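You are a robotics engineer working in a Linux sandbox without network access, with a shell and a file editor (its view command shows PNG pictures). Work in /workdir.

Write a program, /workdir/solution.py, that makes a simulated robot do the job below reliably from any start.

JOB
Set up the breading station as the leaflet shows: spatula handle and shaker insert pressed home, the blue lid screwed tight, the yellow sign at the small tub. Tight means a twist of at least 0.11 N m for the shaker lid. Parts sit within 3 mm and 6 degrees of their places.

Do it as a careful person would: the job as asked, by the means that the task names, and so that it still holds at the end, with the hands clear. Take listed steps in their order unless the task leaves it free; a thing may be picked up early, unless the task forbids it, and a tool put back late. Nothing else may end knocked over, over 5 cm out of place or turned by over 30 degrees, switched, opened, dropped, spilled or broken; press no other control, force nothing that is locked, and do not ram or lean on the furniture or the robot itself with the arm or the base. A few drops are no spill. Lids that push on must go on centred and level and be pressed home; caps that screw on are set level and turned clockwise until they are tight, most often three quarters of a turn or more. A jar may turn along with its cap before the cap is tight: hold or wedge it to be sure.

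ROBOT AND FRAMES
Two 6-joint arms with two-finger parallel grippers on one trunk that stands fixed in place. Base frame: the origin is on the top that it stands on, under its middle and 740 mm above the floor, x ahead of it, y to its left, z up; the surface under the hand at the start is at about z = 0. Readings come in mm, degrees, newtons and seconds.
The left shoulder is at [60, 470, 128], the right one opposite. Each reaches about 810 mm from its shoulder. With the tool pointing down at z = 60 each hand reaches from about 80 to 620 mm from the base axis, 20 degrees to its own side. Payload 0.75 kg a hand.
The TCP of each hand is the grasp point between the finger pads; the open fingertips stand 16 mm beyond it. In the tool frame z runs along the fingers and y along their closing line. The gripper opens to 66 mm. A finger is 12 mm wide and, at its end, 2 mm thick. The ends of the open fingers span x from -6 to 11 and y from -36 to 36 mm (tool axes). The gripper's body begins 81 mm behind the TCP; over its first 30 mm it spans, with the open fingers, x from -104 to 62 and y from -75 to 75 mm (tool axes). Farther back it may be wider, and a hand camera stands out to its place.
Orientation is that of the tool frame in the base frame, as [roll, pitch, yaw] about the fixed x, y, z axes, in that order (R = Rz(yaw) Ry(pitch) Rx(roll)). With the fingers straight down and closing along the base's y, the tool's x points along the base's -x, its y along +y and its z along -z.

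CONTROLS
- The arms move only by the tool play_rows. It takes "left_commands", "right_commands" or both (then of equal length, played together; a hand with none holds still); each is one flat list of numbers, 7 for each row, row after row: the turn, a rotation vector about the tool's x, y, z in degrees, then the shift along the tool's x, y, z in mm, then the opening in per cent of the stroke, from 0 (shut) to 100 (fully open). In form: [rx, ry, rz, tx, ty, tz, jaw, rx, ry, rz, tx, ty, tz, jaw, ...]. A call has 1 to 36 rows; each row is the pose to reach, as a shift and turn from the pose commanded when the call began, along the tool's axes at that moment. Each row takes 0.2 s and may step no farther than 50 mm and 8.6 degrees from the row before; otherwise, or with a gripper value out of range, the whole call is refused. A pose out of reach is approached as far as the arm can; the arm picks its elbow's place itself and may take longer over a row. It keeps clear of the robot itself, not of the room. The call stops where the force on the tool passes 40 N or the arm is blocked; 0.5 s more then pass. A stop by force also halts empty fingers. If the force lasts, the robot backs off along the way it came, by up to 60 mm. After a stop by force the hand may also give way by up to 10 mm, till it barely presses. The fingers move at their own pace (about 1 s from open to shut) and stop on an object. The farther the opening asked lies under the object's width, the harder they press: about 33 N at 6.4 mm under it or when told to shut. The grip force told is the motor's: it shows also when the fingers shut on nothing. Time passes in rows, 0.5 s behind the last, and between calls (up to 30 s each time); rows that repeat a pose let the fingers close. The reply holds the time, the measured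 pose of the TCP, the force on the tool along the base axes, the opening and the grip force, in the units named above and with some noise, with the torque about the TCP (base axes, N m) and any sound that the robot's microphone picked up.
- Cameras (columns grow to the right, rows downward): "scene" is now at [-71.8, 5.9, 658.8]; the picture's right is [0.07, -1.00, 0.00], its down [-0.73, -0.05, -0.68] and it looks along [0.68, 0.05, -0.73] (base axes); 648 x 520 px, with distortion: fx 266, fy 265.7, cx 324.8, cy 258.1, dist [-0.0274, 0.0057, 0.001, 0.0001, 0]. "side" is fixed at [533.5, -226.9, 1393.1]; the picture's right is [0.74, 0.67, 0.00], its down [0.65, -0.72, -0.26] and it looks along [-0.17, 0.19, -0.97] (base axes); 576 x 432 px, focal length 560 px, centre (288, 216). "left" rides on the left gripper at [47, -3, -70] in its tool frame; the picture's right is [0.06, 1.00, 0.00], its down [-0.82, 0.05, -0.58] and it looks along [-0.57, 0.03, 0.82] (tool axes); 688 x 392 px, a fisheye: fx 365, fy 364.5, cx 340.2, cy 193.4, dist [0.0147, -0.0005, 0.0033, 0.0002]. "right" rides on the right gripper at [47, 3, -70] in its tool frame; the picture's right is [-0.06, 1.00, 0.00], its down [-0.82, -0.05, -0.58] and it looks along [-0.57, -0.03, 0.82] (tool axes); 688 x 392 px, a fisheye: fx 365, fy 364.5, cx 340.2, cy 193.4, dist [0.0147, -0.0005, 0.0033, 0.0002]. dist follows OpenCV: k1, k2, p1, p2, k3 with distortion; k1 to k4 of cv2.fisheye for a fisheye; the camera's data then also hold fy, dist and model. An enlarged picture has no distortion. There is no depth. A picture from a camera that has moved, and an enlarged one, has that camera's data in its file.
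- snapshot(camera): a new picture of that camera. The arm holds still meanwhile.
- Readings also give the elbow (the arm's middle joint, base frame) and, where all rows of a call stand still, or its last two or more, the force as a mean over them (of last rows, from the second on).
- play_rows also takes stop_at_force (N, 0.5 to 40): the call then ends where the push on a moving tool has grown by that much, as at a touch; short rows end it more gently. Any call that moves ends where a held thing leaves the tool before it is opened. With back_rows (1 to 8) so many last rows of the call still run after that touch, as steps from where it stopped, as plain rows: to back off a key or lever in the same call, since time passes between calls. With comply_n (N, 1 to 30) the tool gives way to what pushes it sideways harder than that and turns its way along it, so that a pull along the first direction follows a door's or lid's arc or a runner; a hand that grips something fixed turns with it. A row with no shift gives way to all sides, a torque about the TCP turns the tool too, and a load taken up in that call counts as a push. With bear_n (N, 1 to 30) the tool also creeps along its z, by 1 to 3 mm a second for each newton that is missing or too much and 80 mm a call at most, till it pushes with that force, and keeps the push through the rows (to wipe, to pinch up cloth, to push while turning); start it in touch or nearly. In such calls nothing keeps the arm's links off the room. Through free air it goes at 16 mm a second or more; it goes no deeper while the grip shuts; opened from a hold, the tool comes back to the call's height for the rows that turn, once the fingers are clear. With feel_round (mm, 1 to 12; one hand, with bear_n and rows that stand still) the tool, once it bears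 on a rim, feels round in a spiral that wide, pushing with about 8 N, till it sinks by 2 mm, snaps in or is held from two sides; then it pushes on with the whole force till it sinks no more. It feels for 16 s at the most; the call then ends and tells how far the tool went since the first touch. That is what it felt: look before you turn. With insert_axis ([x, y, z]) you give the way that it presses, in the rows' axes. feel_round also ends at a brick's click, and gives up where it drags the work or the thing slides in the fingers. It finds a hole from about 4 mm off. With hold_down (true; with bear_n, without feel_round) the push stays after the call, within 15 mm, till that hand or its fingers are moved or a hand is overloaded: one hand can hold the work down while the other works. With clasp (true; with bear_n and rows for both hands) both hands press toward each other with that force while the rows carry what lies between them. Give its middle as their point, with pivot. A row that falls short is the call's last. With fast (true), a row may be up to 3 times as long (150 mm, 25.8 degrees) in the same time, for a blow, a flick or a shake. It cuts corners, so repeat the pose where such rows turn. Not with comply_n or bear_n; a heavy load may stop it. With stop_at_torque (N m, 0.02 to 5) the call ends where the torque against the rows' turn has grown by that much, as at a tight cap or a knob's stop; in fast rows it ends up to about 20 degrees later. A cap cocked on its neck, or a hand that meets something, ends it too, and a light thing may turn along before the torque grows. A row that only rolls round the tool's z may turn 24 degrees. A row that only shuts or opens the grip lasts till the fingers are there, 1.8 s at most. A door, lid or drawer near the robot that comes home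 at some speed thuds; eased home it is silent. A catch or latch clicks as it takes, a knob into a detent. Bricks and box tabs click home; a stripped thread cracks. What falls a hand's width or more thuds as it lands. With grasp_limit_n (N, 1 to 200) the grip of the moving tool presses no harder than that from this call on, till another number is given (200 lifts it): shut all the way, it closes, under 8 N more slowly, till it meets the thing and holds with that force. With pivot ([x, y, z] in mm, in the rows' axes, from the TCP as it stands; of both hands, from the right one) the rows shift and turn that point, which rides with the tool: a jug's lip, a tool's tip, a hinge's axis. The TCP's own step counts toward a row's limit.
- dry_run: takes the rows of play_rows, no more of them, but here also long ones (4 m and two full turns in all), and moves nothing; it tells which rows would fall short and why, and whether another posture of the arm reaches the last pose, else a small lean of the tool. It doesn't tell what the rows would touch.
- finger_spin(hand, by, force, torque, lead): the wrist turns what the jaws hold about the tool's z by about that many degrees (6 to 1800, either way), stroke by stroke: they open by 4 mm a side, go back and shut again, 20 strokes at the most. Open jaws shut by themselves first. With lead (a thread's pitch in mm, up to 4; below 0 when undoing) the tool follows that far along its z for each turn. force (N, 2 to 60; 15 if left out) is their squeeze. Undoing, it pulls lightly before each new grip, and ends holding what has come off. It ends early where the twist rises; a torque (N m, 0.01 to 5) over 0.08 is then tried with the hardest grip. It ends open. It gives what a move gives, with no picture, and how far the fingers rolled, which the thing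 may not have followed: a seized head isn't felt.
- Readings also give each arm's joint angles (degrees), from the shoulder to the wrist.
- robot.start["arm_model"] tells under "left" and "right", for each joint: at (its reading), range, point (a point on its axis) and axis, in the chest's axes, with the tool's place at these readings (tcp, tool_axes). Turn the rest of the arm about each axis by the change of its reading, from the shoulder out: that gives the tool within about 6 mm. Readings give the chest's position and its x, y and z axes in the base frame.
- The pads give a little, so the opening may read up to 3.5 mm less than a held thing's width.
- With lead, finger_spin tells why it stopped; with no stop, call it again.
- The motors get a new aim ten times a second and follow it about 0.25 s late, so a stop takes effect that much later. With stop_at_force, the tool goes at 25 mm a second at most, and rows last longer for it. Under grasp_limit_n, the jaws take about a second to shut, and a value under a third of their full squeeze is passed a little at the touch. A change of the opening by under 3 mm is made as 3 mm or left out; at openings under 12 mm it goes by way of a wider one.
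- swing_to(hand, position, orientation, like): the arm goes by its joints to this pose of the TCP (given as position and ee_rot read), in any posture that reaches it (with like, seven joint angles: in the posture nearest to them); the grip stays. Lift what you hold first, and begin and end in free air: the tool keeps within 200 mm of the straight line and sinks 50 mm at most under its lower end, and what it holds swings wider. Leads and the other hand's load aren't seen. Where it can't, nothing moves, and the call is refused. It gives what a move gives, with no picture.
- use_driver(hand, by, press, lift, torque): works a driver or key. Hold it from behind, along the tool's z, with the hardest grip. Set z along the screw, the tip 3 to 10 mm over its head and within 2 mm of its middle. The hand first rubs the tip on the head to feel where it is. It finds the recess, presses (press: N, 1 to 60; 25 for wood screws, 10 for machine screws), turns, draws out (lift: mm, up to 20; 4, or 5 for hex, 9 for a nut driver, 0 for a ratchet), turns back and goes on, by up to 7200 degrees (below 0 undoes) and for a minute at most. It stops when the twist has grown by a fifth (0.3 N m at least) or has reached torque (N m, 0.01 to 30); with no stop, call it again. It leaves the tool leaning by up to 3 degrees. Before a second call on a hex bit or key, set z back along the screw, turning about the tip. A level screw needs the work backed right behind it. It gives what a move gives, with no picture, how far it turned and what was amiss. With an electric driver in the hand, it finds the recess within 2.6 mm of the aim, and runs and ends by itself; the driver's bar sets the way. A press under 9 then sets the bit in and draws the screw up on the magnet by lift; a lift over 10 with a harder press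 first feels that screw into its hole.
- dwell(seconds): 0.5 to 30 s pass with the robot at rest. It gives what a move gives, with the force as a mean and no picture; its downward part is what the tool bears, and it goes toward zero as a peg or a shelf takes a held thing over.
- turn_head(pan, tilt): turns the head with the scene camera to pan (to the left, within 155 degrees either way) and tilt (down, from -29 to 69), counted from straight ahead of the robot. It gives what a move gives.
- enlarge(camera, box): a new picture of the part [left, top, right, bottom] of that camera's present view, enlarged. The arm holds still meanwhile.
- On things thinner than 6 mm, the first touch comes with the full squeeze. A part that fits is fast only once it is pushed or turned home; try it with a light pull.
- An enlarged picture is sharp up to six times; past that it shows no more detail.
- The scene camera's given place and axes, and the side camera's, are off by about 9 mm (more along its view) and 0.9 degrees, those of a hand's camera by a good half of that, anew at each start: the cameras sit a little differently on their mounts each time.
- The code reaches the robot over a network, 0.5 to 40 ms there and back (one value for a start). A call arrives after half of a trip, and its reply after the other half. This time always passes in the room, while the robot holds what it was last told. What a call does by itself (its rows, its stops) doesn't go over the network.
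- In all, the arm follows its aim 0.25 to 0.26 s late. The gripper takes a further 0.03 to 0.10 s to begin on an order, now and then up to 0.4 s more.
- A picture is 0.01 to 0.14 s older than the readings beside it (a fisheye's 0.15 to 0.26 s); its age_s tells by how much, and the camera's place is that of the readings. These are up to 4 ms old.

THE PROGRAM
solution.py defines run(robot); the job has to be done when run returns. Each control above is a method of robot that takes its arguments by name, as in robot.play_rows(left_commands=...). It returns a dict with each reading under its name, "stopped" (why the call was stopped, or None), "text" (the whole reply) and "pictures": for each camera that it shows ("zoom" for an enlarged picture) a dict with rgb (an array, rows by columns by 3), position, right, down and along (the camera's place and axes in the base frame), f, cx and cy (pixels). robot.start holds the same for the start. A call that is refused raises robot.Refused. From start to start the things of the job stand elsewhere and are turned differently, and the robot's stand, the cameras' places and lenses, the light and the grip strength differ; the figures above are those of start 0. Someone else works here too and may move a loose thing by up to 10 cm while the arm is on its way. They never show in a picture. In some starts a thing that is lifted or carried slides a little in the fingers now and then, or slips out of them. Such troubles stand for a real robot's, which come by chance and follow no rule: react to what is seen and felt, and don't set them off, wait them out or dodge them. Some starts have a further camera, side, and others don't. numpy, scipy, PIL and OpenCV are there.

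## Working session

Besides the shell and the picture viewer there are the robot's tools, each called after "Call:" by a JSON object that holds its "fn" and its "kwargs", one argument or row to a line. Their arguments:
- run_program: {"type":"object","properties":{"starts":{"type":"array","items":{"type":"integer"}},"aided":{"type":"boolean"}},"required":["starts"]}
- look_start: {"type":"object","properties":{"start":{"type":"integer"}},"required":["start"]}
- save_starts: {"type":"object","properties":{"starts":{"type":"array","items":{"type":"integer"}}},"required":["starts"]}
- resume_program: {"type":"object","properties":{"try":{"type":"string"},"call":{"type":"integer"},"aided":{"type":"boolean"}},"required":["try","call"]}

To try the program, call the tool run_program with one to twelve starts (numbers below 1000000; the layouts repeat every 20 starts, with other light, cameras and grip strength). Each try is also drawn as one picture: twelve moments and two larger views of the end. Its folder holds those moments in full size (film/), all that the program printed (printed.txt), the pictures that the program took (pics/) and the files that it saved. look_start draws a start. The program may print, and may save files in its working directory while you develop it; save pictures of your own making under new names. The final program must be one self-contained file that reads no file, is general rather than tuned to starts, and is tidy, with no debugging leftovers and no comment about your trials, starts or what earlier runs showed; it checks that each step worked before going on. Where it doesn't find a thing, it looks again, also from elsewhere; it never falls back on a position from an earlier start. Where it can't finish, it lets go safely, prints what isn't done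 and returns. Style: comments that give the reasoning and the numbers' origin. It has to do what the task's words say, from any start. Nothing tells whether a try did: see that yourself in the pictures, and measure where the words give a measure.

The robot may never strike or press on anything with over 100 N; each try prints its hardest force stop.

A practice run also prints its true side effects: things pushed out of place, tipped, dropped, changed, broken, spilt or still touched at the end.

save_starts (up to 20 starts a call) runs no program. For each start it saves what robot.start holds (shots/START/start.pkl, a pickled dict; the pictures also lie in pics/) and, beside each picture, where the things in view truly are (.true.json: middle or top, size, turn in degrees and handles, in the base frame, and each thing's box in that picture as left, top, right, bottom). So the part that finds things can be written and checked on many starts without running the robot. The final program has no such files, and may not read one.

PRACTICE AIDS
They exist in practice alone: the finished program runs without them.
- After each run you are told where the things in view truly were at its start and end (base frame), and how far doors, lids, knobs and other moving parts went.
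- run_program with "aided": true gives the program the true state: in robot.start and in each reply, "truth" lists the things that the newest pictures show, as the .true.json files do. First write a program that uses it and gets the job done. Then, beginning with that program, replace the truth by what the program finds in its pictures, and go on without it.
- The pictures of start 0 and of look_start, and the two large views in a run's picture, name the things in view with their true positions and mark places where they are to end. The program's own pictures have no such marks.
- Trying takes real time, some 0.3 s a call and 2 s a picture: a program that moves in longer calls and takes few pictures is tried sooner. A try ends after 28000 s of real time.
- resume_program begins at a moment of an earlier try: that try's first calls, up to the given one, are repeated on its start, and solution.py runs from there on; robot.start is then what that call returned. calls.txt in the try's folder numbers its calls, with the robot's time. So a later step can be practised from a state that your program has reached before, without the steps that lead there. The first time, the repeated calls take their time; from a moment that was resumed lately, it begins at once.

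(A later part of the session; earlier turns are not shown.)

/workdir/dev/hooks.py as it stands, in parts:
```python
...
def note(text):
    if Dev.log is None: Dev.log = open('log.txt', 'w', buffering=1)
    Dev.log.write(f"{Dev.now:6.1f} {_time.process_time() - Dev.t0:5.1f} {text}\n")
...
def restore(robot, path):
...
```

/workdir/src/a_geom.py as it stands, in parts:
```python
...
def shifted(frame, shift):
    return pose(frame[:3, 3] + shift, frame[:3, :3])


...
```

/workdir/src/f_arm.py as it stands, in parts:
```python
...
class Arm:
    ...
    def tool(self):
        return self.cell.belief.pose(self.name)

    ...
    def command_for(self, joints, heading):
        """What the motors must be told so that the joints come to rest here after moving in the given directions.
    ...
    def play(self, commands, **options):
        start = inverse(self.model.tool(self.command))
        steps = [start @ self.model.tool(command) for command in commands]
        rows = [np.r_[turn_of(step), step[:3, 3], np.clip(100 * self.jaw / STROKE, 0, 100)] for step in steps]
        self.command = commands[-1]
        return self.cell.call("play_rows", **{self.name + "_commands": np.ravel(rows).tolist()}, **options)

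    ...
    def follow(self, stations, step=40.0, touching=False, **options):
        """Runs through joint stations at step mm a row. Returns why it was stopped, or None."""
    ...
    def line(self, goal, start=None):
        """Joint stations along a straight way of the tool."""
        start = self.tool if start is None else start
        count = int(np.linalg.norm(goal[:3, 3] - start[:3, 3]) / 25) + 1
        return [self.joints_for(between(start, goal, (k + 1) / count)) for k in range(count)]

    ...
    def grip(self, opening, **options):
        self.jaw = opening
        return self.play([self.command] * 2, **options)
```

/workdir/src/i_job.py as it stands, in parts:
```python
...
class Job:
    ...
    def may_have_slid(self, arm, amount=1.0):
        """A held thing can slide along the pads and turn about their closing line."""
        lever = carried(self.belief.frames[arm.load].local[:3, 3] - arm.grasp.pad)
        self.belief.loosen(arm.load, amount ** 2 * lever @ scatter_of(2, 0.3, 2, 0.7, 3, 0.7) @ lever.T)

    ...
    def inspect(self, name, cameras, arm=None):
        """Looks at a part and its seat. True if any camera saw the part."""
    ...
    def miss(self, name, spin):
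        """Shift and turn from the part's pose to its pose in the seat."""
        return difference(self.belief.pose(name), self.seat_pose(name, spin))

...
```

```bash
cd /workdir && cat dev/hooks.py dev/build.sh dev/lib.py dev/t10.py dev/t11.py dev/mos.py; ls runs/009_start17 runs/009_start17/* | head -80
```

```text
# ---- development hooks (not in the final program)
import os as _os, time as _time, pickle as _pickle
class Dev:
    log = None; t0 = _time.process_time(); pending = None; count = 0; truth = {}; now = 0.0; save = True; keep = []
def note(text):
    if Dev.log is None: Dev.log = open('log.txt', 'w', buffering=1)
    Dev.log.write(f"{Dev.now:6.1f} {_time.process_time() - Dev.t0:5.1f} {text}\n")
def flush_picture():
    if Dev.pending is not None and Dev.save:
        name, im = Dev.pending
        _os.makedirs('over', exist_ok=True); cv2.imwrite(f'over/{name}.jpg', im[..., ::-1], [cv2.IMWRITE_JPEG_QUALITY, 88])
    Dev.pending = None
def note_picture(cell, camera, picture):
    flush_picture(); Dev.count += 1
    Dev.pending = (f"{Dev.count:03d}_{camera}", np.ascontiguousarray(cv2.LUT(picture.rgb, (255 * (np.arange(256) / 255.) ** 0.7).astype(np.uint8))))
    note(f"   picture {Dev.count} {camera} f {picture.focal[0]:.0f}")
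def note_match(cell, picture, name, found, place):
    if found is None or not found.count: note(f"      {name}: not in view"); return
    w = cell.belief.pose('view')[:3, :3]
    note(f"      {name}: q {found.quality:.2f} n {found.count} sur {found.surprise:.0f} step {(w @ found.step[:3]).round(1)} {(w @ found.step[3:]).round(1)}")
    px = found.outline.lay(moved(place, found.step))[0]
    for p, o, wt in zip(px, found.offsets, found.weight):
        colour = ((0, 255, 0) if abs(o) < 1 and wt > 0 else (255, 0, 255)) if found.quality >= GOOD_MATCH else (255, 0, 0)
        cv2.circle(Dev.pending[1], tuple(np.rint(p * 4).astype(int)), 3, colour, -1, cv2.LINE_AA, 2)
TRUE={'breading board':'board','small breading tub':'small tub','mayo sign':'yellow sign','large breading tub':'large tub','crumbs sign':'orange sign','crumb sifter':'sifter','spatula head':'spatula head','herb shaker':'shaker','spatula handle':'spatula handle','shaker insert':'insert','shaker lid':'lid','utensil tray':'utensil tray','tub tray':'tub tray','breading station leaflet':'leaflet'}
class Logged:
    def __init__(s, robot):
        s.r = robot; s.start = robot.start; s.Refused = robot.Refused; s.calls = 0; s.file = open('calls.pkl', 'wb'); s.keep('start', {}, robot.start)
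    def keep(s, name, k, r):
        Dev.now = r.get('time', Dev.now)
        for t in r.get('truth', []): Dev.truth[TRUE.get(t['name'])] = dict(t, when=Dev.now)
        _pickle.dump((name, k, {**r, 'pictures': {c: {a: b for a, b in d.items() if a != 'rgb'} for c, d in r.get('pictures', {}).items()}}), s.file); s.file.flush()
    def __getattr__(s, name):
        f = getattr(s.r, name)
        def g(**k):
            s.calls += 1
            r = f(**k); s.keep(name, k, r)
            if name not in ('snapshot', 'enlarge', 'dwell'):
                h = k.get('hand') or ('left' if 'left_commands' in k else 'right')
                usual = ('left_', 'right_', 'chest', 'head pan', 'time', 'truth')
                extra = [l for l in r['text'].split('\n') if l and not l.startswith(usual)]
                note(f"         #{s.calls} {name} {h[0]} {len(k.get(h + '_commands', [])) // 7} { {a: (np.round(b, 2).tolist()) for a, b in k.items() if 'commands' not in a and a != 'hand'} or ''} F{r[h + '_force']} T{r[h + '_wrist_torque']} w{r[h + '_grip_width']} {r['stopped'] or ''} {' | '.join(extra)[:400]}")
            return r
        return g
def note_state(job, name=None, arm=None):
    b = job.belief; o = []
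    for a in job.arms.values():
        if arm in (None, a): o.append(f"{a.name} sd {np.sqrt(np.diag(b.scatter(a.name, 'board'))).round(1)} zeros {a.linkage.zeros.round(1)}")
    if name:
        base = SEATS[name].base if arm is None or arm.load == name or b.frames[name].parent == SEATS[name].base else arm.name
        o = [f"{name} vs {base} sd {np.sqrt(np.diag(b.scatter(name, base))).round(2)}"]
        if arm is not None and arm.load == name: o.append(f"slid {difference(inverse(arm.grasp.pose) , b.frames[name].local).round(1)}")
        t, tb = Dev.truth.get(name), Dev.truth.get('board')
        if t and tb:
            B = flat_pose(*tb['centre'][:2], 0, tb['yaw']) @ inverse(b.pose('board')); P = B @ b.pose(name)
            o.append(f"truth-est {(np.array(t['centre']) - apply(P, THINGS[name].middle)).round(1)} yaw {wrap(t['yaw'] - yaw_of(P), THINGS[name].period or 1e-3):.0f} tilt {t['tilt']}/{tilt_of(P):.0f} age {Dev.now - t['when']:.0f}")
    note('      STATE ' + '; '.join(o))
def _plain(x):
    return {k: v for k, v in vars(x).items() if isinstance(v, (np.ndarray, float, int, str, list, tuple, bool, type(None), np.floating))}
def checkpoint(job, label, **extra):
    b = job.belief
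    state = dict(frames={n: (f.parent, f.local) for n, f in b.frames.items() if isinstance(f, Frame)}, slots=b.slots, cov=b.covariance, extra=extra, count=Dev.count, truth=Dev.truth,
                 lenses={n: vars(l) for n, l in job.cell.lenses.items()}, job=_plain(job),
                 arms={n: (_plain(a), _plain(a.linkage), _plain(a.linkage.true), _plain(a.model), _plain(a.grasp) if getattr(a, 'grasp', None) else None) for n, a in job.arms.items()})
    calls = job.cell.robot.calls
    _pickle.dump(state, open(f"cp_{label.replace(' ', '_')}.pkl", 'wb'))
    note(f"=== CHECKPOINT {label} call {calls}")
def restore(robot, path):
    state = _pickle.load(open(path, 'rb'))
    first = _pickle.load(open('/workdir/shots/0/start.pkl', 'rb'))
    now = robot.start; robot.start = first; job = Job(robot); robot.start = now; b = job.belief
    b.slots, b.covariance = state['slots'], state['cov']
    for n, (p, l) in state['frames'].items(): b.frames[n] = Frame(p, l)
    for n, v in state['lenses'].items(): vars(job.cell.lenses[n]).update(v)
    vars(job).update(state['job'])
    for n, (a, l, t, m, g) in state['arms'].items():
        arm = job.arms[n]; vars(arm).update(a); vars(arm.linkage).update(l); vars(arm.linkage.true).update(t); vars(arm.model).update(m)
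        if g: arm.grasp = copy.copy(GRASPS['lid'][0]); vars(arm.grasp).update(g)
    Dev.count, Dev.truth = state['count'], state['truth']
    return job, state['extra']
_run = run
def run(robot):
    import traceback
    try:
        experiment(Logged(robot))
    except Exception:
        note(traceback.format_exc()); print(traceback.format_exc()[-600:])
    flush_picture(); print('cpu', round(_time.process_time() - Dev.t0), 'pictures', Dev.count)
def experiment(robot):
    _run(robot)
#!/bin/bash
# build.sh [experiment.py] -> development solution.py ; build.sh final -> clean one
cd /workdir
if [ "$1" = final ]; then cat src/*.py | grep -v '#DBG$' > solution.py
else (echo 'import os as _o; _o.environ["OMP_NUM_THREADS"]=_o.environ["OPENBLAS_NUM_THREADS"]="1"'; cat src/*.py dev/hooks.py $1; echo 'cv2.setNumThreads(1)') > solution.py; fi
python3 -c "import ast;ast.parse(open('solution.py').read())" && wc -l solution.py
import os
os.environ['OMP_NUM_THREADS']=os.environ['OPENBLAS_NUM_THREADS']='1'
import pickle,sys,time,json,glob
for f in sorted(glob.glob('/workdir/src/*.py')): exec(compile(open(f).read(),f,'exec'))
sys.path.insert(0,'/workdir/dev')
from mos import mosaic
np.set_printoptions(suppress=True,linewidth=190,precision=2)
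TRUE={'breading board':'board','small breading tub':'small tub','mayo sign':'yellow sign','large breading tub':'large tub','crumbs sign':'orange sign','crumb sifter':'sifter','spatula head':'spatula head','herb shaker':'shaker','spatula handle':'spatula handle','shaker insert':'insert','shaker lid':'lid','utensil tray':'utensil tray','tub tray':'tub tray','breading station leaflet':'leaflet'}
def truth_of(start):
    tr={}
    for f in glob.glob(f'/workdir/shots/{start%20}/pics/*.true.json'):
        for t in json.load(open(f))['things']:
            if t['name'] in TRUE: tr[TRUE[t['name']]]=flat_pose(*t['centre'][:2],t['foot_top_z'][0],t['yaw'])
    return tr
def draw(rgb,ms,k=2):
    im=np.ascontiguousarray((255*(rgb/255.)**0.7).astype(np.uint8)); im=cv2.resize(im,None,fx=k,fy=k,interpolation=cv2.INTER_CUBIC)
    for m,place in ms:
        px,n,_=m.outline.lay(place)
        for p,o,w in zip(px,m.offsets,m.weight):
            cv2.circle(im,tuple(np.rint((p*k+(k-1)/2)*4).astype(int)),5,(0,255,0) if abs(o)<1 and w>0 else (255,0,255),-1,cv2.LINE_AA,2)
    return im
exec(open('/workdir/dev/lib.py').read()); exec(open('/workdir/dev/hooks.py').read()); os.makedirs('/tmp/w',exist_ok=True); os.chdir('/tmp/w')
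class Fake:
    def __init__(s,L): s.start=L[0][2]; s.L=L
for s in [int(a) for a in sys.argv[1:]] or (0,1,2,3,4,7,9,12,15,17,18):
    L=pickle.load(open(f'/workdir/runs/008_start{s}/log.pkl','rb')); tr=truth_of(s); note(f'=== {s}')
    ds=[list(r['pictures'].values())[0] for n,k,r in L if n in('snapshot','enlarge')][:4]
    rb=Fake(L); c=Cell(rb)
    for a in c.arms.values(): a.take([r for n,k,r in L if n=='turn_head'][0])
    def pic(k):
        rb.snapshot=lambda camera:{'pictures':{'scene':ds[k]}}
        return c.picture('scene')
    t=time.process_time(); o=[]
    def go(p,n,mid,rad,**k):
        t=time.process_time(); f=c.seek(p,n,mid,rad,**k)
        if f is None: o.append(f'{n}: NONE'); return
        c.enter(p,n,f[1]); d=difference(tr[n],c.belief.pose(n)) if n in tr else np.zeros(6)
        o.append(f'{n[:10]} {f[0]:.2f} {np.linalg.norm(d[:2]):.0f}mm {wrap(d[5],THINGS[n].period or 1e-3):.0f}d {time.process_time()-t:.1f}s |')
    p=pic(0); go(p,'board',(400,0),450); p=pic(1); c.observe(p,'board'); p=pic(0); go(p,'leaflet',(550,0),450)
    go(p,'utensil tray',(400,0),650); go(p,'tub tray',(400,0),650)
    p=pic(2); go(p,'tub tray',tr['tub tray'][:2,3],20)
    for n in ('large tub','small tub','yellow sign','orange sign'): go(p,n,tr['tub tray'][:2,3],200)
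    print(s,*o)
flush_picture()
exec(open('/workdir/dev/lib.py').read()); exec(open('/workdir/dev/hooks.py').read()); os.makedirs('/tmp/w',exist_ok=True); os.chdir('/tmp/w')
class Fake:
    def __init__(s,st): s.start=st
SE={n:('board',pose((h[0],h[1],12)),h[4]-12) for n,h in HOLDERS.items()}
SE.update({'spatula handle':('spatula head',pose((0,0,55)),20),'insert':('shaker',pose((0,0,82.6)),8),'lid':('shaker',pose((0,0,72)),21),'sifter':('large tub',pose((0,0,3)),47)})
def show(arm,g,T):
    t=T@g.pose; return f"{arm.name[0]} w{g.width:.0f} at{apply(g.pose,g.pad).round().astype(int).tolist()} lean{np.degrees(np.arccos(-t[2,2])):.0f} q{arm.joints_for(t).round().astype(int).tolist()}"
for s in [int(a) for a in sys.argv[1:]]:
    c=Cell(Fake(pickle.load(open(f'/workdir/shots/{s}/start.pkl','rb')))); P=Planner(c); b=c.belief
    tr=truth_of(s); tr.setdefault('leaflet',flat_pose(623,-33,0,-90))
    for n,T in tr.items(): b.put(n,Frame(None,T),np.eye(6))
    print('==',s,tr['board'][:2,3])
    for n in ['spatula head','spatula handle','shaker','insert','lid','large tub','small tub','sifter','yellow sign','orange sign']:
        seat=b.pose(SE[n][0])@SE[n][1]; t=time.process_time()
        try:
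            first,second,spin=P.transfer(n,seat,(55 if 'spat' in n else 25,SE[n][2]+15),'sign' in n)
            last=second or first
            print(f' {n[:9]:9} {time.process_time()-t:.1f}s',show(*first,b.pose(n)),'->',(f'MEET {second[2][:3,3]} {yaw_of(second[2]):.0f} ->' if second else ''),show(*last[:2],seat@pose(rotation=Z*spin)),spin)
        except Trouble as e: print(' ',e)
        b.put(n,Frame(None,seat),np.eye(6))
import sys
from PIL import Image, ImageDraw
def mosaic(fs,cols=3,out='/workdir/m0.png',scale=1.0,labels=None):
    ims=[Image.open(f).convert('RGB') if isinstance(f,str) else Image.fromarray(f) for f in fs]
    W=int(max(i.width for i in ims)*scale);H=int(max(i.height for i in ims)*scale)
    im=Image.new('RGB',(W*cols,H*((len(ims)+cols-1)//cols)))
    for k,i in enumerate(ims):
        i=i.resize((int(i.width*scale),int(i.height*scale)),Image.LANCZOS)
        ImageDraw.Draw(i).text((3,3),labels[k] if labels else (fs[k].split('/')[-1] if isinstance(fs[k],str) else str(k)),fill=(255,255,0))
        im.paste(i,(W*(k%cols),H*(k//cols)))
    im.save(out)
if __name__=='__main__': mosaic(sys.argv[3:],int(sys.argv[1]),scale=float(sys.argv[2]))
runs/009_start17/calls.pkl
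runs/009_start17/calls.txt
runs/009_start17/cp_before_spatula_handle.pkl
runs/009_start17/cp_before_spatula_head.pkl
runs/009_start17/cp_lined_up_spatula_head.pkl
runs/009_start17/film.png
runs/009_start17/log.txt
runs/009_start17/printed.txt
runs/009_start17/solution.py

runs/009_start17:
calls.pkl
calls.txt
cp_before_spatula_handle.pkl
cp_before_spatula_head.pkl
cp_lined_up_spatula_head.pkl
film
film.png
log.txt
over
pics
printed.txt
solution.py

runs/009_start17/film:
00_0s.png
01_11s.png
02_14s.png
03_27s.png
04_38s.png
05_52s.png
06_70s.png
07_83s.png
08_96s.png
09_108s.png
10_127s.png
11_139s.png

runs/009_start17/over:
001_scene.jpg
002_scene.jpg
003_scene.jpg
004_scene.jpg
005_scene.jpg
006_scene.jpg
007_scene.jpg
008_left.jpg
009_scene.jpg
010_left.jpg
011_scene.jpg
012_left.jpg
013_scene.jpg
014_right.jpg
015_scene.jpg
016_right.jpg
017_scene.jpg
018_right.jpg
019_scene.jpg
020_scene.jpg
021_right.jpg
022_left.jpg
023_scene.jpg
024_right.jpg
025_left.jpg
026_scene.jpg
027_right.jpg
028_left.jpg
029_scene.jpg
030_right.jpg
031_left.jpg
032_scene.jpg
033_right.jpg

runs/009_start17/pics:
000_left.json
000_left.png
000_right.json
000_right.png
000_scene.json
000_scene.png
```

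View /workdir/start0/pics/000_scene.png

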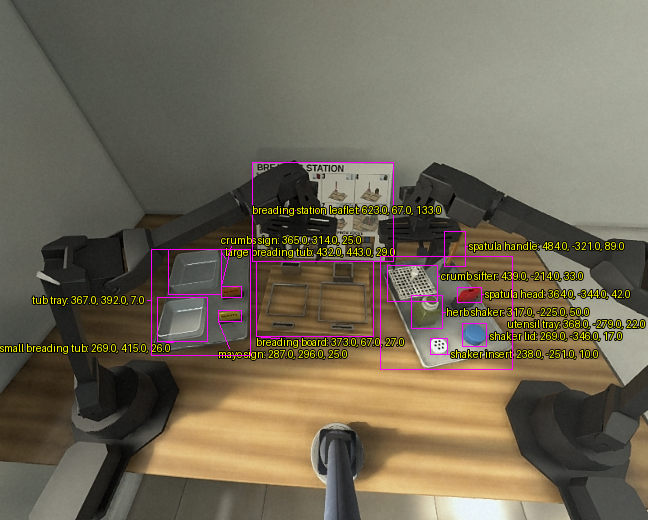

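```bash
cd /workdir && sed -n '/CHECKPOINT before spatula head/,$p' runs/009_start17/log.txt | sed 's/ | [a-z]* joints allow.*//; s/[a-z]* joints allow a turn.*//' | cut -c1-220
```

```text
  61.2  18.9 === CHECKPOINT before spatula head call 39
  61.2  19.1    plan spatula head: 91 picks 69 places, direct 0.3
  61.2  19.2       route right via 0; ends 40 27
  64.5  19.2          #40 play_rows r 12  F[1.1, -1.6, 4.1] T[-0.01, 0.03, 0.16] w32.9  
  65.5  19.3    picture 20 scene f 2053
  65.5  19.6       spatula head: q 0.83 n 239 sur 0 step [-0.1  0.2 -0. ] [ 0.   0.2 -0. ]
  65.5  19.8       right: q 0.53 n 225 sur 2 step [-1.4  0.7 -0.7] [-0.3  0.3  0.4]
  65.5  19.9    picture 21 right f 365
  65.5  20.1       spatula head: q 0.67 n 195 sur 2 step [-0.5  0.7  0.8] [ 0.1 -0.2  0.3]
  65.5  20.4       utensil tray: q 0.59 n 260 sur 13 step [-2.6  2.7 -0.4] [0.3 0.2 0.1]
  65.5  20.4       sifter: q 0.87 n 237 sur 8 step [-1.7  0.9 -0.1] [0.  0.3 0.3]
  65.5  20.5       STATE spatula head vs right sd [0.56 0.55 0.48 0.32 0.39 0.27]; truth-est [1.7 2.  0.7] yaw 0 tilt 0/0 age 0
  68.4  20.5          #44 play_rows r 5  F[2.8, -0.4, 3.7] T[-0.04, 0.15, 0.02] w32.9  
  68.4  20.5       settle right [-1.2 -1.2  0.3] turn [-0.1 -0.2  0.1]
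  69.5  20.5          #45 play_rows r 3  F[9.4, 2.8, -2.6] T[-0.04, 0.14, 0.07] w32.9  
  69.5  20.5       settle right [ 2.  -1.   0.4] turn [-0.3 -0.2  0.1]
  70.7  20.5          #46 play_rows r 3  F[-8.7, -0.3, 0.6] T[-0.04, 0.01, -0.03] w32.9  
  70.7  20.5       settle right [-0.1 -1.  -0.3] turn [-0.2  0.   0.1]
  71.9  20.5          #47 play_rows r 3  F[2.8, 1.3, 1.7] T[0.04, -0.06, -0.02] w32.9  
  71.9  20.5       settle right [-0.1 -0.5  0.7] turn [-0.  -0.   0.2]
  73.2  20.5          #48 play_rows r 2  F[6.1, 0.9, 5.0] T[-0.06, 0.12, 0.13] w10.8  
  73.2  20.5    gripped spatula head: 10.8 26.8
  75.0  20.6          #49 play_rows r 6  F[-0.5, 1.1, -6.0] T[0.04, -0.15, -0.03] w10.8  
  75.0  20.9       route right via 1; ends 19 22
  79.1  21.1          #50 play_rows r 15  F[-9.1, -5.1, -2.0] T[0.03, 0.15, -0.12] w10.8  
  82.6  21.1          #51 play_rows r 15  F[-8.8, -9.7, -4.0] T[0.11, -0.01, -0.07] w10.8  
  85.6  21.1          #52 play_rows r 12  F[-5.1, -13.4, -1.9] T[0.04, 0.15, -0.18] w10.8  
  85.6  21.3       route left via 0; ends 40 40
  89.9  21.5          #53 play_rows l 17  F[-9.0, 0.2, -2.7] T[0.1, 0.14, 0.08] w66.1  
  92.4  21.5          #54 play_rows l 10  F[-9.4, 4.5, 0.8] T[0.18, 0.08, 0.0] w66.1  
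  93.5  21.5    picture 22 left f 365
  93.5  21.8       board: q 0.63 n 260 sur 10 step [-4.1 -3.3 -1.1] [-0.1  0.2 -0.2]
  93.5  21.8    picture 23 scene f 2069
  93.5  21.8       spatula head: not in view
  93.5  21.9       board: q 0.94 n 158 sur 1 step [ 0.   0.2 -0. ] [ 0. -0. -0.]
  93.5  21.9    picture 24 right f 365
  93.5  22.2       board: q 0.79 n 194 sur 3 step [ 0.8  1.6 -0.5] [-0.1 -0.1  0.1]
  93.5  22.5       spatula head: q 0.74 n 252 sur 1 step [ 0.1 -0.  -1.1] [-0.2  0.7  0.4]
  93.5  22.6    picture 25 left f 1208
  93.5  22.8       board: q 0.77 n 89 sur 0 step [-0.1 -0.1 -0.2] [ 0. -0. -0.]
  93.5  23.0       spatula head: q 0.65 n 260 sur 2 step [ 0.8 -0.4 -0.3] [-0.1  0.2 -0. ]
  93.5  23.0       STATE spatula head vs board sd [0.32 0.82 0.29 0.7  0.24 0.29]; slid [-0.8  0.3  0.4  0.  -0.8 -0.5]; truth-est [0.3 1.1 0.1] yaw -1 tilt 1/1 age 0
  96.3  23.0          #60 play_rows r 3  F[1.0, 2.7, 2.9] T[-0.13, 0.09, 0.01] w10.8  
  96.3  23.1       settle right [-1.7 -0.1  0.6] turn [-0.  -0.1  0. ]
  97.9  23.1          #61 play_rows r 5  F[7.1, 12.6, -2.3] T[0.03, -0.02, 0.12] w10.8  
  97.9  23.1       settle right [-1.   1.7  0.6] turn [0.2 0.  0.1]
  99.1  23.1          #62 play_rows r 3  F[-5.1, -12.3, -1.4] T[-0.12, 0.06, -0.05] w10.8  
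  99.1  23.1       settle right [-1.3  0.3 -0.8] turn [0.1 0.1 0.1]
 100.2  23.1          #63 play_rows r 3  F[0.1, -1.0, 3.0] T[0.03, -0.07, -0.02] w10.8  
 100.2  23.1       settle right [-0.8 -0.1 -0.5] turn [0.1 0.1 0.1]
 101.8  23.1          #64 play_rows r 5  F[2.7, 7.3, -1.3] T[-0.06, 0.08, -0.14] w10.8  
 102.8  23.2    picture 26 scene f 2073
 102.8  23.2       spatula head: not in view
 102.8  23.2       board: q 0.90 n 174 sur 0 step [0.1 0.1 0. ] [-0. -0. -0.]
 102.8  23.2    picture 27 right f 365
 102.8  23.3       board: q 0.76 n 188 sur 0 step [ 0.1  0.1 -0.2] [-0.1  0.   0. ]
 102.8  23.6       spatula head: q 0.78 n 260 sur 0 step [-0.2  0.   0. ] [0.1 0.  0.2]
 102.8  23.8    picture 28 left f 1476
 102.8  24.1       board: q 0.82 n 77 sur 0 step [ 0.  -0.1 -0. ] [-0. -0. -0.]
 102.8  24.4       spatula head: q 0.78 n 260 sur 1 step [ 0.3 -0.1  0.2] [-0.   0.1 -0. ]
 102.8  24.4       STATE spatula head vs board sd [0.26 0.3  0.26 0.2  0.19 0.22]; slid [-0.8  0.2  0.3  0.2 -0.8 -0.6]; truth-est [ 0.   1.9 -0.1] yaw -0 tilt 1/0 age 0
 102.8  24.4    lined up spatula head: [ -0.3   0.3 -46.6  -0.1   0.   -0.1]
 102.8  24.4 === CHECKPOINT lined up spatula head call 68
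 105.8  24.4          #69 play_rows r 5  F[-6.6, -14.2, -2.1] T[0.11, -0.08, 0.01] w10.8  
 105.8  24.4    entered spatula head: [ -0.9  -1.4 -37.3   0.5  -0.4   0. ]
 107.6  24.4          #70 play_rows r 6  F[-4.6, 1.2, 25.5] T[-0.72, 0.12, -0.36] w11.5  
 107.6  24.4    lowered spatula head: [ -4.9  -9.  -34.1  -1.6   3.   -0.9]
 109.4  24.5          #71 play_rows r 2  F[1.3, 1.7, 0.9] T[-0.14, 0.02, -0.04] w18.5  right hand out of reach, approached as far as the arm can: row 1 (row 1: the arm can't take that pose from this posture; short by 0.0
 111.0  24.5          #72 play_rows r 5  F[5.4, 13.3, -0.9] T[-0.01, -0.09, 0.13] w18.5  
 112.0  24.6    picture 29 scene f 2071
 112.0  24.6       spatula head: not in view
 112.0  24.6       board: q 0.89 n 140 sur 0 step [0.1 0.1 0. ] [-0.  0.  0.]
 112.0  24.6    picture 30 right f 365
 112.0  24.7       board: q 0.68 n 232 sur 1 step [0.4 0.1 0. ] [-0.1 -0.  -0. ]
 112.0  25.0       spatula head: q 0.21 n 219 sur 8 step [-1.3  0.3 -3.2] [ 0.3 -2.9  0.4]
 112.0  25.0    picture 31 left f 1484
 112.0  25.3       board: q 0.83 n 32 sur 0 step [ 0.2 -0.1 -0.1] [0. 0. 0.]
 112.0  25.5       spatula head: q 0.33 n 260 sur 7 step [-1.8  0.5 -2.7] [0.  2.1 0.2]
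 112.0  25.5       STATE spatula head vs board sd [1.05 1.06 2.03 1.51 1.51 1.52]; truth-est [ -2.6  -7.5 -33.5] yaw -1 tilt 3/3 age 0
 112.0  25.5    RESULT spatula head: [ -4.8  -9.  -34.   -1.6   3.   -0.9]
 112.0  25.5 === CHECKPOINT before spatula handle call 76
 112.0  25.8    plan spatula handle: 88 picks 69 places, direct 1.3
 112.0  25.9       route left via 0; ends 40 40
 118.2  26.0          #77 play_rows l 20  F[6.6, 3.2, 3.9] T[-0.02, -0.13, -0.13] w66.1  
 120.1  26.0          #78 play_rows l 7  F[4.1, 3.6, 4.3] T[0.03, -0.11, -0.14] w66.1  
 120.1  26.8       route right via 1; ends 16 15
 126.9  26.9          #79 play_rows r 27  F[2.0, 1.4, 3.1] T[-0.09, -0.05, -0.09] w27.6  
 128.1  26.9          #80 play_rows r 3  F[2.7, -0.3, 3.8] T[-0.15, -0.07, -0.06] w27.6  
 129.1  27.0    picture 32 scene f 2038
 129.1  27.3       spatula handle: q 0.56 n 260 sur 0 step [ 2.2 -0.7  0.1] [ 0.1  0.  -0.3]
 129.1  27.5       right: q 0.59 n 184 sur 20 step [-1.3  1.7 -1.1] [-0.2 -0.5  1.8]
 129.1  27.6    picture 33 right f 365
 129.1  27.9       spatula handle: q 0.09 n 257 sur 1 step [ 3.3 -1.5 -0.4] [-0.4 -0.9 -0.6]
 129.1  28.1       utensil tray: q 0.60 n 250 sur 7 step [-1.8  0.9 -0.7] [-0.2  0.1  0.3]
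 129.1  28.2       sifter: q 0.74 n 260 sur 1 step [-0.3  0.3  0.4] [ 0.  -0.1  0.1]
 129.1  28.2       STATE spatula handle vs right sd [1.75 2.58 1.51 1.23 0.72 0.89]; truth-est [-36.   20.3  -0.1] yaw 1 tilt 2/1 age 0
 132.2  28.3          #84 play_rows r 5  F[2.5, -1.6, 3.5] T[-0.08, 0.14, 0.0] w27.6  
 132.2  28.3       settle right [0.5 2.4 0.7] turn [ 0.1 -0.2  0.5]
 133.3  28.3          #85 play_rows r 3  F[-12.7, -0.7, -0.2] T[-0.04, -0.05, -0.15] w27.6  
 133.3  28.3       settle right [-1.5 -0.5 -0.8] turn [0.  0.1 0. ]
 134.6  28.3          #86 play_rows r 3  F[14.1, 2.0, -2.7] T[-0.07, 0.12, 0.0] w27.6  
 134.6  28.3       settle right [ 1.2 -0.3  1.2] turn [-0.1 -0.3 -0.1]
 135.7  28.3          #87 play_rows r 3  F[4.5, 0.5, -3.8] T[-0.08, 0.15, 0.06] w27.6  
 135.7  28.3       settle right [-0.9 -0.7 -1.8] turn [-0.3  0.3 -0.1]
 137.5  28.3          #88 play_rows r 6  F[1.7, -0.2, 3.8] T[0.13, 0.03, 0.09] w27.6  
 138.8  28.4          #89 play_rows r 2  F[1.6, 0.9, 3.5] T[-0.11, -0.02, -0.07] w0.0  
 138.8  28.4    gripped spatula handle: 0.0 21.0
 138.8  28.4 Traceback (most recent call last):
  File "solution.py", line 1803, in run
    experiment(Logged(robot))
    ~~~~~~~~~~^^^^^^^^^^^^^^^
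  File "solution.py", line 1808, in experiment
    _run(robot)
    ~~~~^^^^^^^
  File "solution.py", line 1716, in run
    Job(robot).run()
    ~~~~~~~~~~~~~~^^
  File "solution.py", line 1710, in run
    self.bring(name)
    ~~~~~~~~~~^^^^^^
  File "solution.py", line 1689, in bring
    self.take(arm, name, grasp)
    ~~~~~~~~~^^^^^^^^^^^^^^^^^^
  File "solution.py", line 1570, in take
    raise Trouble(f"the fingers did not get the {name}")
<run_path>.Trouble: the fingers did not get the spatula handle
```

```bash
cd /workdir && python3 dev/mos.py 3 0.75 runs/009_start17/over/0{26,27,28,29,30,31}*.jpg && cat dev/collect4.py | head -70
```

```text
import pickle, time, os
class Log:
    def __init__(s, robot): s.r=robot; s.start=robot.start; s.Refused=robot.Refused; s.log=[('start',{},robot.start)]
    def __getattr__(s, name):
        f=getattr(s.r,name)
        def g(**k):
            r=f(**k); s.log.append((name,k,r)); return r
        return g
    def save(s): pickle.dump(s.log,open('log.pkl','wb'))
def read_pose(r,h): return pose(r[h+'_position'],Rotation.from_euler('xyz',r[h+'_ee_rot'],degrees=True).as_matrix())
def run(robot0):
    robot=Log(robot0); n=int(os.getcwd().split('start')[-1])
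    K={h:Kinematics(robot.start['arm_model'][h],np.array([0,0,127.8])) for h in ['left','right']}
    cmd={h:pose(np.array(robot.start[h+'_position'])+[0,0,25],tool_down((0,0,0))[:3,:3]) for h in K}
    def rows_of(h,Ts):
        rows=[]
        for T in Ts: D=inverse(cmd[h])@T; rows+=list(turn_of(D))+list(D[:3,3])+[100]
        return [float(v) for v in rows]
    def go(hold=3,n=1,**tg):
        qs={h:(K[h].joints(cmd[h]),K[h].joints(T)) for h,T in tg.items()}
        while True:
            paths={h:[K[h].tool(a+(b-a)*t) for t in np.linspace(0,1,n+1)] for h,(a,b) in qs.items()}
            ds=np.array([difference(p[i],p[i+1]) for p in paths.values() for i in range(n)])
            if np.linalg.norm(ds[:,:3],axis=1).max()<48 and np.linalg.norm(ds[:,3:],axis=1).max()<8.4: break
            n+=1
        kw={h+'_commands':rows_of(h,p[1:]+p[-1:]*hold) for h,p in paths.items()}
        for h,p in paths.items(): cmd[h]=p[-1]
        r=robot.play_rows(**kw); r['cmd']=dict(cmd)
        for kk in r:
            if 'reach' in kk: print('SHORT',kk,r[kk])
        return r
    park={'left':tool_down((150,620,280),40),'right':tool_down((150,-620,280),-40)}
    for h in K: robot.swing_to(hand=h,position=list(cmd[h][:3,3]),orientation=[180,0,180])
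    go(**park)
    robot.turn_head(pan=5,tilt=58)
    r=robot.snapshot(camera='scene'); d=r['pictures']['scene']
    C=pose(d['position'],np.c_[d['right'],d['down'],d['along']])
    def zoom(P):
        p=apply(inverse(C),P); u=p[:,:2]/p[:,2:]*d['f']+[d['cx'],d['cy']]
        robot.enlarge(camera='scene',box=[float(v) for v in np.r_[np.maximum(u.min(0),0),np.minimum(u.max(0),[648,520])]])
    for t in r['truth']:
        if t['name'] in('breading board','utensil tray','tub tray'):
            zoom(apply(flat_pose(*t['centre'][:2],0,t['yaw']),[[x*t['size'][0]*.55,y*t['size'][1]*.55,z] for x in(-1,1) for y in (-1,1) for z in (0,60)]))
    zoom(np.array([[x,y,z] for x in(180,640) for y in (-220,330) for z in (0,60)]))
    if n%20<4:
        go(left=tool_down((330,330,260),-40),right=tool_down((290,-230,280),30))
        go(left=tool_down((420,190,180),-90,50),right=tool_down((420,-60,190),48,25))
        base={h:K[h].joints(cmd[h]) for h in K}; step=np.array([.1,.13,.13,.06,.06,.12])
        for k in list(range(1,19))+list(range(17,-19,-1))+[-12,-6,0,6,12,18,12,6,0,-6,-12,-18,18,-18,18,-18]:
            go(hold=0 if n%2 else 2,**{h:K[h].tool(base[h]+k*step*[1,1,-1,1,1,1]) for h in K})
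        for rows in (3,8,3,8):
            for k in (30,-30): go(hold=1,n=rows,**{h:K[h].tool(base[h]+k*step*[1,.5,-1,1,1,1]) for h in K})
            robot.dwell(seconds=2)
    if n%20==4:
        def dry(**tg):
            r=robot.dry_run(**{h+'_commands':rows_of(h,Ts) for h,Ts in tg.items()}); return r['text']
        go(left=tool_down((330,330,260),-40),right=tool_down((290,-230,280),30))
        for z,yaw,lean in [(100,-90,0),(100,0,0),(250,-90,0),(250,0,0),(150,-90,50)]:
            print(z,yaw,lean,dry(left=[tool_down((x,0,z),yaw,lean) for x in range(300,60,-20)])[:600])
        for lean in (35,45,55):
            print('pair',lean,dry(left=[tool_down((330,y,220),-90,lean) for y in (150,100,70,50,40,30,20,15,10)],right=[tool_down((330,-y,220),90,lean) for y in (150,100,70,50,40,30,20,15,10)])[:700])
        go(left=tool_down((330,150,230),-90,50),right=tool_down((330,-150,230),90,50))
        for y in (80,50,35,25):
            r=go(left=tool_down((330,y,230),-90,50),right=tool_down((330,-y,230),90,50)); print(y,r['left_position'],r['right_position'],r['stopped'])
        robot.snapshot(camera='left'); robot.snapshot(camera='scene'); zoom(np.array([[330,y,z] for y in (-200,200) for z in (150,400)]))
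    robot.save()
```

View /workdir/m0.png

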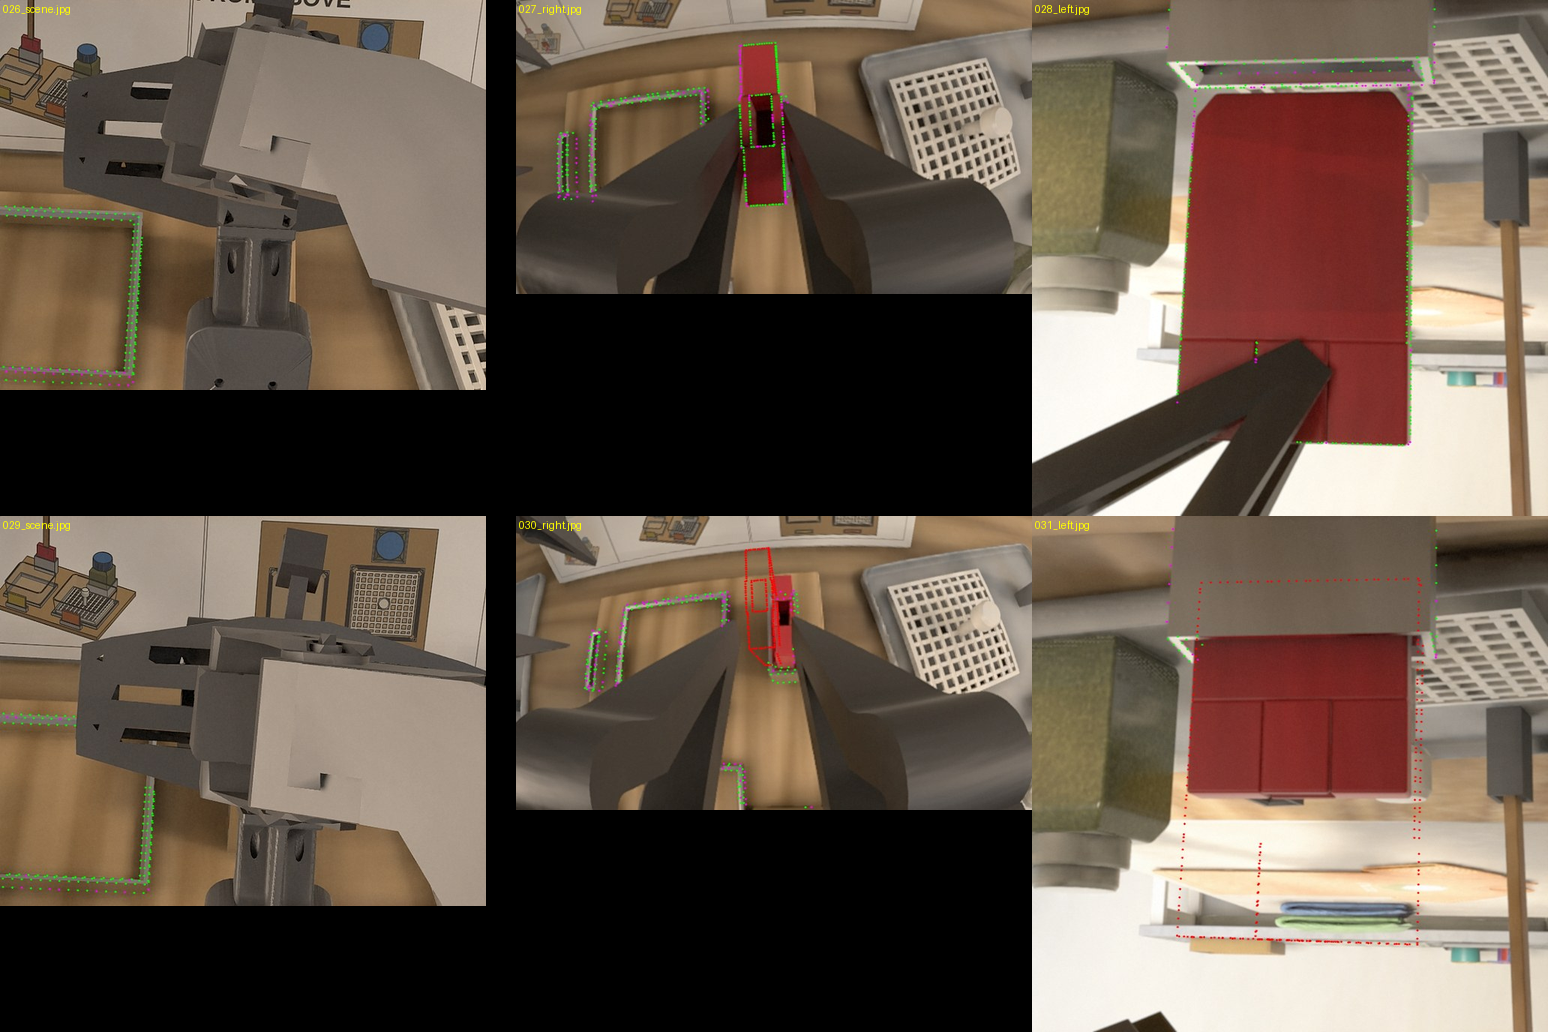

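```bash
cd /workdir && python3 - <<'E'
import re
s=open('dev/hooks.py').read()
s=s.replace("if l and not l.startswith(usual)]","if l and not l.startswith(usual) and 'joints allow' not in l]")
open('dev/hooks.py','w').write(s)
E
mkdir -p exp && cat > exp/e1.py <<'E'
def experiment(robot):
    job, ex = restore(robot, '/workdir/runs/009_start17/cp_lined_up_spatula_head.pkl')
    arm = job.arms['right']; name = arm.load; spin = ex['spin']
    down = (-arm.tool[2, :3]).tolist()
    def rep(t): note(f"   {t}: {job.miss(name, spin).round(1)}")
    rep('start')
    arm.play([arm.command] * 5, bear_n=4, insert_axis=down, feel_round=3); rep('feel')
    job.may_have_slid(arm); job.inspect(name, ex['cameras'][1:], arm); rep('seen')
    arm.play([arm.command] * 10, bear_n=4, insert_axis=down, comply_n=2); rep('bear')
    job.may_have_slid(arm); job.inspect(name, ex['cameras'][1:], arm); rep('seen')
    arm.grip(arm.grasp.release); rep('open')
    note(f"cmd-read {(arm.command - arm.linkage.reading).round(2)}")
E
dev/build.sh exp/e1.py
```

```text
1821 solution.py
```

Call:
{"fn": "resume_program", "kwargs": {
  "try": "009_start17",
  "call": 68,
  "aided": true
}}

```text
start 17: the program ran to its end; ended at 120 s after 9 calls; force stops 0; side effects: none; picture: runs/010_start17/film.png
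truly, at the start (base frame, mm): breading board middle [336.0, 67.0, 27.0], turned -179.0 degrees; small breading tub middle [286.0, 468.0, 26.0], turned -87.0 degrees; mayo sign middle [283.0, 347.0, 25.0], turned -87.0 degrees; large breading tub middle [451.0, 467.0, 29.0], turned -87.0 degrees; crumbs sign middle [363.0, 352.0, 25.0], turned -87.0 degrees; crumb sifter middle [434.0, -173.0, 33.0], turned -76.0 degrees; spatula head middle [357.0, -302.0, 42.0], turned -76.0 degrees; herb shaker middle [312.0, -182.0, 50.0], turned -76.0 degrees; spatula handle middle [477.0, -281.0, 89.0], turned -76.0 degrees; shaker insert middle [233.0, -206.0, 10.0], turned -76.0 degrees; shaker lid middle [262.0, -302.0, 17.0], turned -76.0 degrees; utensil tray middle [362.0, -237.0, 22.0], turned -76.0 degrees; breading station leaflet middle [623.0, 67.0, 133.0], turned -90.0 degrees; tub tray middle [378.0, 428.0, 7.0], turned -87.0 degrees
truly, at the end (base frame, mm): breading board middle [338.0, 69.0, 27.0], turned -178.0 degrees; small breading tub middle [286.0, 468.0, 26.0], turned -87.0 degrees; mayo sign middle [283.0, 347.0, 25.0], turned -87.0 degrees; large breading tub middle [451.0, 467.0, 29.0], turned -87.0 degrees; crumbs sign middle [363.0, 352.0, 25.0], turned -87.0 degrees; crumb sifter middle [434.0, -173.0, 33.0], turned -76.0 degrees; spatula head middle [426.0, -11.0, 50.0], turned -178.0 degrees; herb shaker middle [312.0, -182.0, 50.0], turned -76.0 degrees; spatula handle middle [477.0, -281.0, 89.0], turned -76.0 degrees; shaker insert middle [233.0, -206.0, 10.0], turned -76.0 degrees; shaker lid middle [262.0, -302.0, 17.0], turned -76.0 degrees; breading station leaflet middle [623.0, 67.0, 133.0], turned -90.0 degrees; utensil tray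 middle [362.0, -237.0, 22.0], turned -76.0 degrees; tub tray middle [378.0, 428.0, 7.0], turned -87.0 degrees
cpu 2 pictures 32
```

```bash
cd /workdir && cut -c1-420 runs/010_start17/log.txt; ls runs/010_start17/over; python3 dev/mos.py 2 0.7 runs/010_start17/over/*.jpg
```

```text
 103.5   0.2    start: [ -0.3   0.3 -46.6  -0.1   0.   -0.1]
 112.3   0.2          #1 play_rows r 5 {'bear_n': 4, 'insert_axis': [-0.65, 0.01, 0.76], 'feel_round': 3} F[1.9, 4.9, -1.3] T[-0.13, 0.06, 0.01] w10.8 stopped in row 5 (right hand): it sank and bears again, or is held from two sides; the commanded pose is now the measured one the right tool went since the first touch: [1.5, 0.5, -30.8] | stopped in row 5 (right hand): it sank and bears again, or is held from two side
 112.3   0.2    feel: [-2.5 -2.3 -4.8 -0.3  0.  -0.2]
 113.3   0.3    picture 29 right f 365
 113.3   0.3       board: q 0.51 n 236 sur 4 step [0.6 0.4 0.6] [ 0.1 -0.1  0. ]
 113.3   0.7       spatula head: q 0.75 n 253 sur 2 step [-1.9  0.1 -0.3] [0.1 1.3 0.8]
 113.3   0.8    picture 30 left f 1505
 113.3   1.0       board: q 0.84 n 118 sur 11 step [ 1.1  0.1 -0.5] [0.  0.1 0.4]
 113.3   1.1       spatula head: q 0.77 n 184 sur 4 step [ 0.3 -0.1  0.9] [-0.  -0.3 -0.1]
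 113.3   1.1       STATE spatula head vs board sd [0.34 0.63 0.26 0.49 0.27 0.26]; slid [-1.7  0.1 -0.8  0.8 -1.8 -1.1]; truth-est [-2.3 -0.9  0.4] yaw -2 tilt 1/1 age 0
 113.3   1.1    seen: [-0.7 -2.1 -5.1 -0.3 -0.9 -0.9]
 116.9   1.2          #5 play_rows r 10 {'bear_n': 4, 'insert_axis': [-0.65, 0.01, 0.76], 'comply_n': 2} F[-0.6, 0.8, 5.3] T[-0.38, 0.12, 0.01] w10.8  
 116.9   1.2    bear: [-2.2 -3.6 -4.2 -1.  -0.2 -0.8]
 117.9   1.2    picture 31 right f 365
 117.9   1.3       board: q 0.41 n 232 sur 4 step [-0.6  0.4  0.4] [0.1 0.  0.1]
 117.9   1.6       spatula head: q 0.77 n 251 sur 0 step [-0.3 -0.  -0.1] [-0.1  0.5  0.2]
 117.9   1.8    picture 32 left f 1502
 117.9   2.1       board: q 0.55 n 126 sur 4 step [-0.1  0.6 -0.5] [0.  0.1 0.1]
 117.9   2.3       spatula head: q 0.80 n 178 sur 2 step [ 1.3 -0.   0.3] [ 0.1 -0.7 -0.1]
 117.9   2.4       STATE spatula head vs board sd [0.41 0.64 0.26 0.5  0.28 0.26]; slid [-1.3  0.1 -0.3  0.8 -1.7 -1.2]; truth-est [-3.  -2.  -0.5] yaw -2 tilt 1/1 age 0
 117.9   2.4    seen: [-2.8 -3.5 -4.1 -0.9 -0.2 -0.9]
 120.4   2.4          #9 play_rows r 2  F[-3.6, -5.2, 1.5] T[-0.09, -0.09, 0.0] w18.9  
 120.4   2.4    open: [-2.3 -4.  -1.  -0.9 -0.4 -1. ]
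 120.4   2.4 cmd-read [ 0.37 -5.23 -3.66  3.11  5.67 -6.02]
029_right.jpg
030_left.jpg
031_right.jpg
032_left.jpg
```

View /workdir/m0.png

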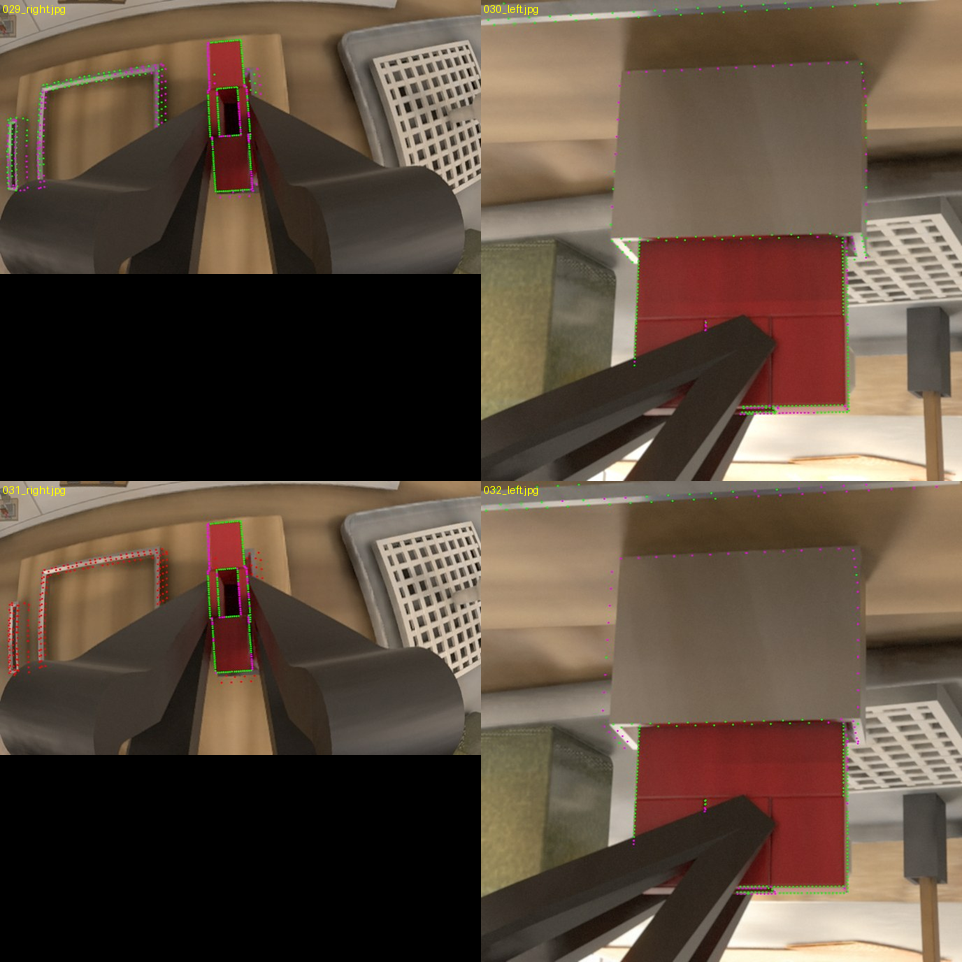

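```bash
cd /workdir
cat > exp/e2.py <<'E'
def experiment(robot):
    job, ex = restore(robot, '/workdir/runs/009_start17/cp_lined_up_spatula_head.pkl')
    arm = job.arms['right']
    arm.follow(arm.line(shifted(arm.tool, Z * 30)), 8.0)
    rng = np.random.default_rng(1); out = []
    for rows in (1, 4):
        for k in range(22):
            d = rng.choice([-1, 1], 3) * rng.uniform(0.05, 0.3, 3)
            before = arm.joints; h0 = arm.heading.copy(); arm.heading[:3] = np.sign(d)
            goal = arm.command.copy(); goal[:3] = arm.command_for(before + np.r_[d, 0, 0, 0], arm.heading)[:3]
            c0 = arm.command.copy()
            arm.play(list(np.linspace(arm.command, goal, rows + 1)[1:]) + [goal])
            off = arm.command - arm.command_for(arm.joints, 0)
            note(f"R{rows} want {d.round(2)} got {(arm.joints - before).round(2)} rev {(h0[:3] != arm.heading[:3]).astype(int)} off {off[:3].round(2)}")
    note(f"band {(arm.command_for(arm.joints, 1) - arm.command_for(arm.joints, 0)).round(2)}")
E
dev/build.sh exp/e2.py
```

```text
1824 solution.py
```

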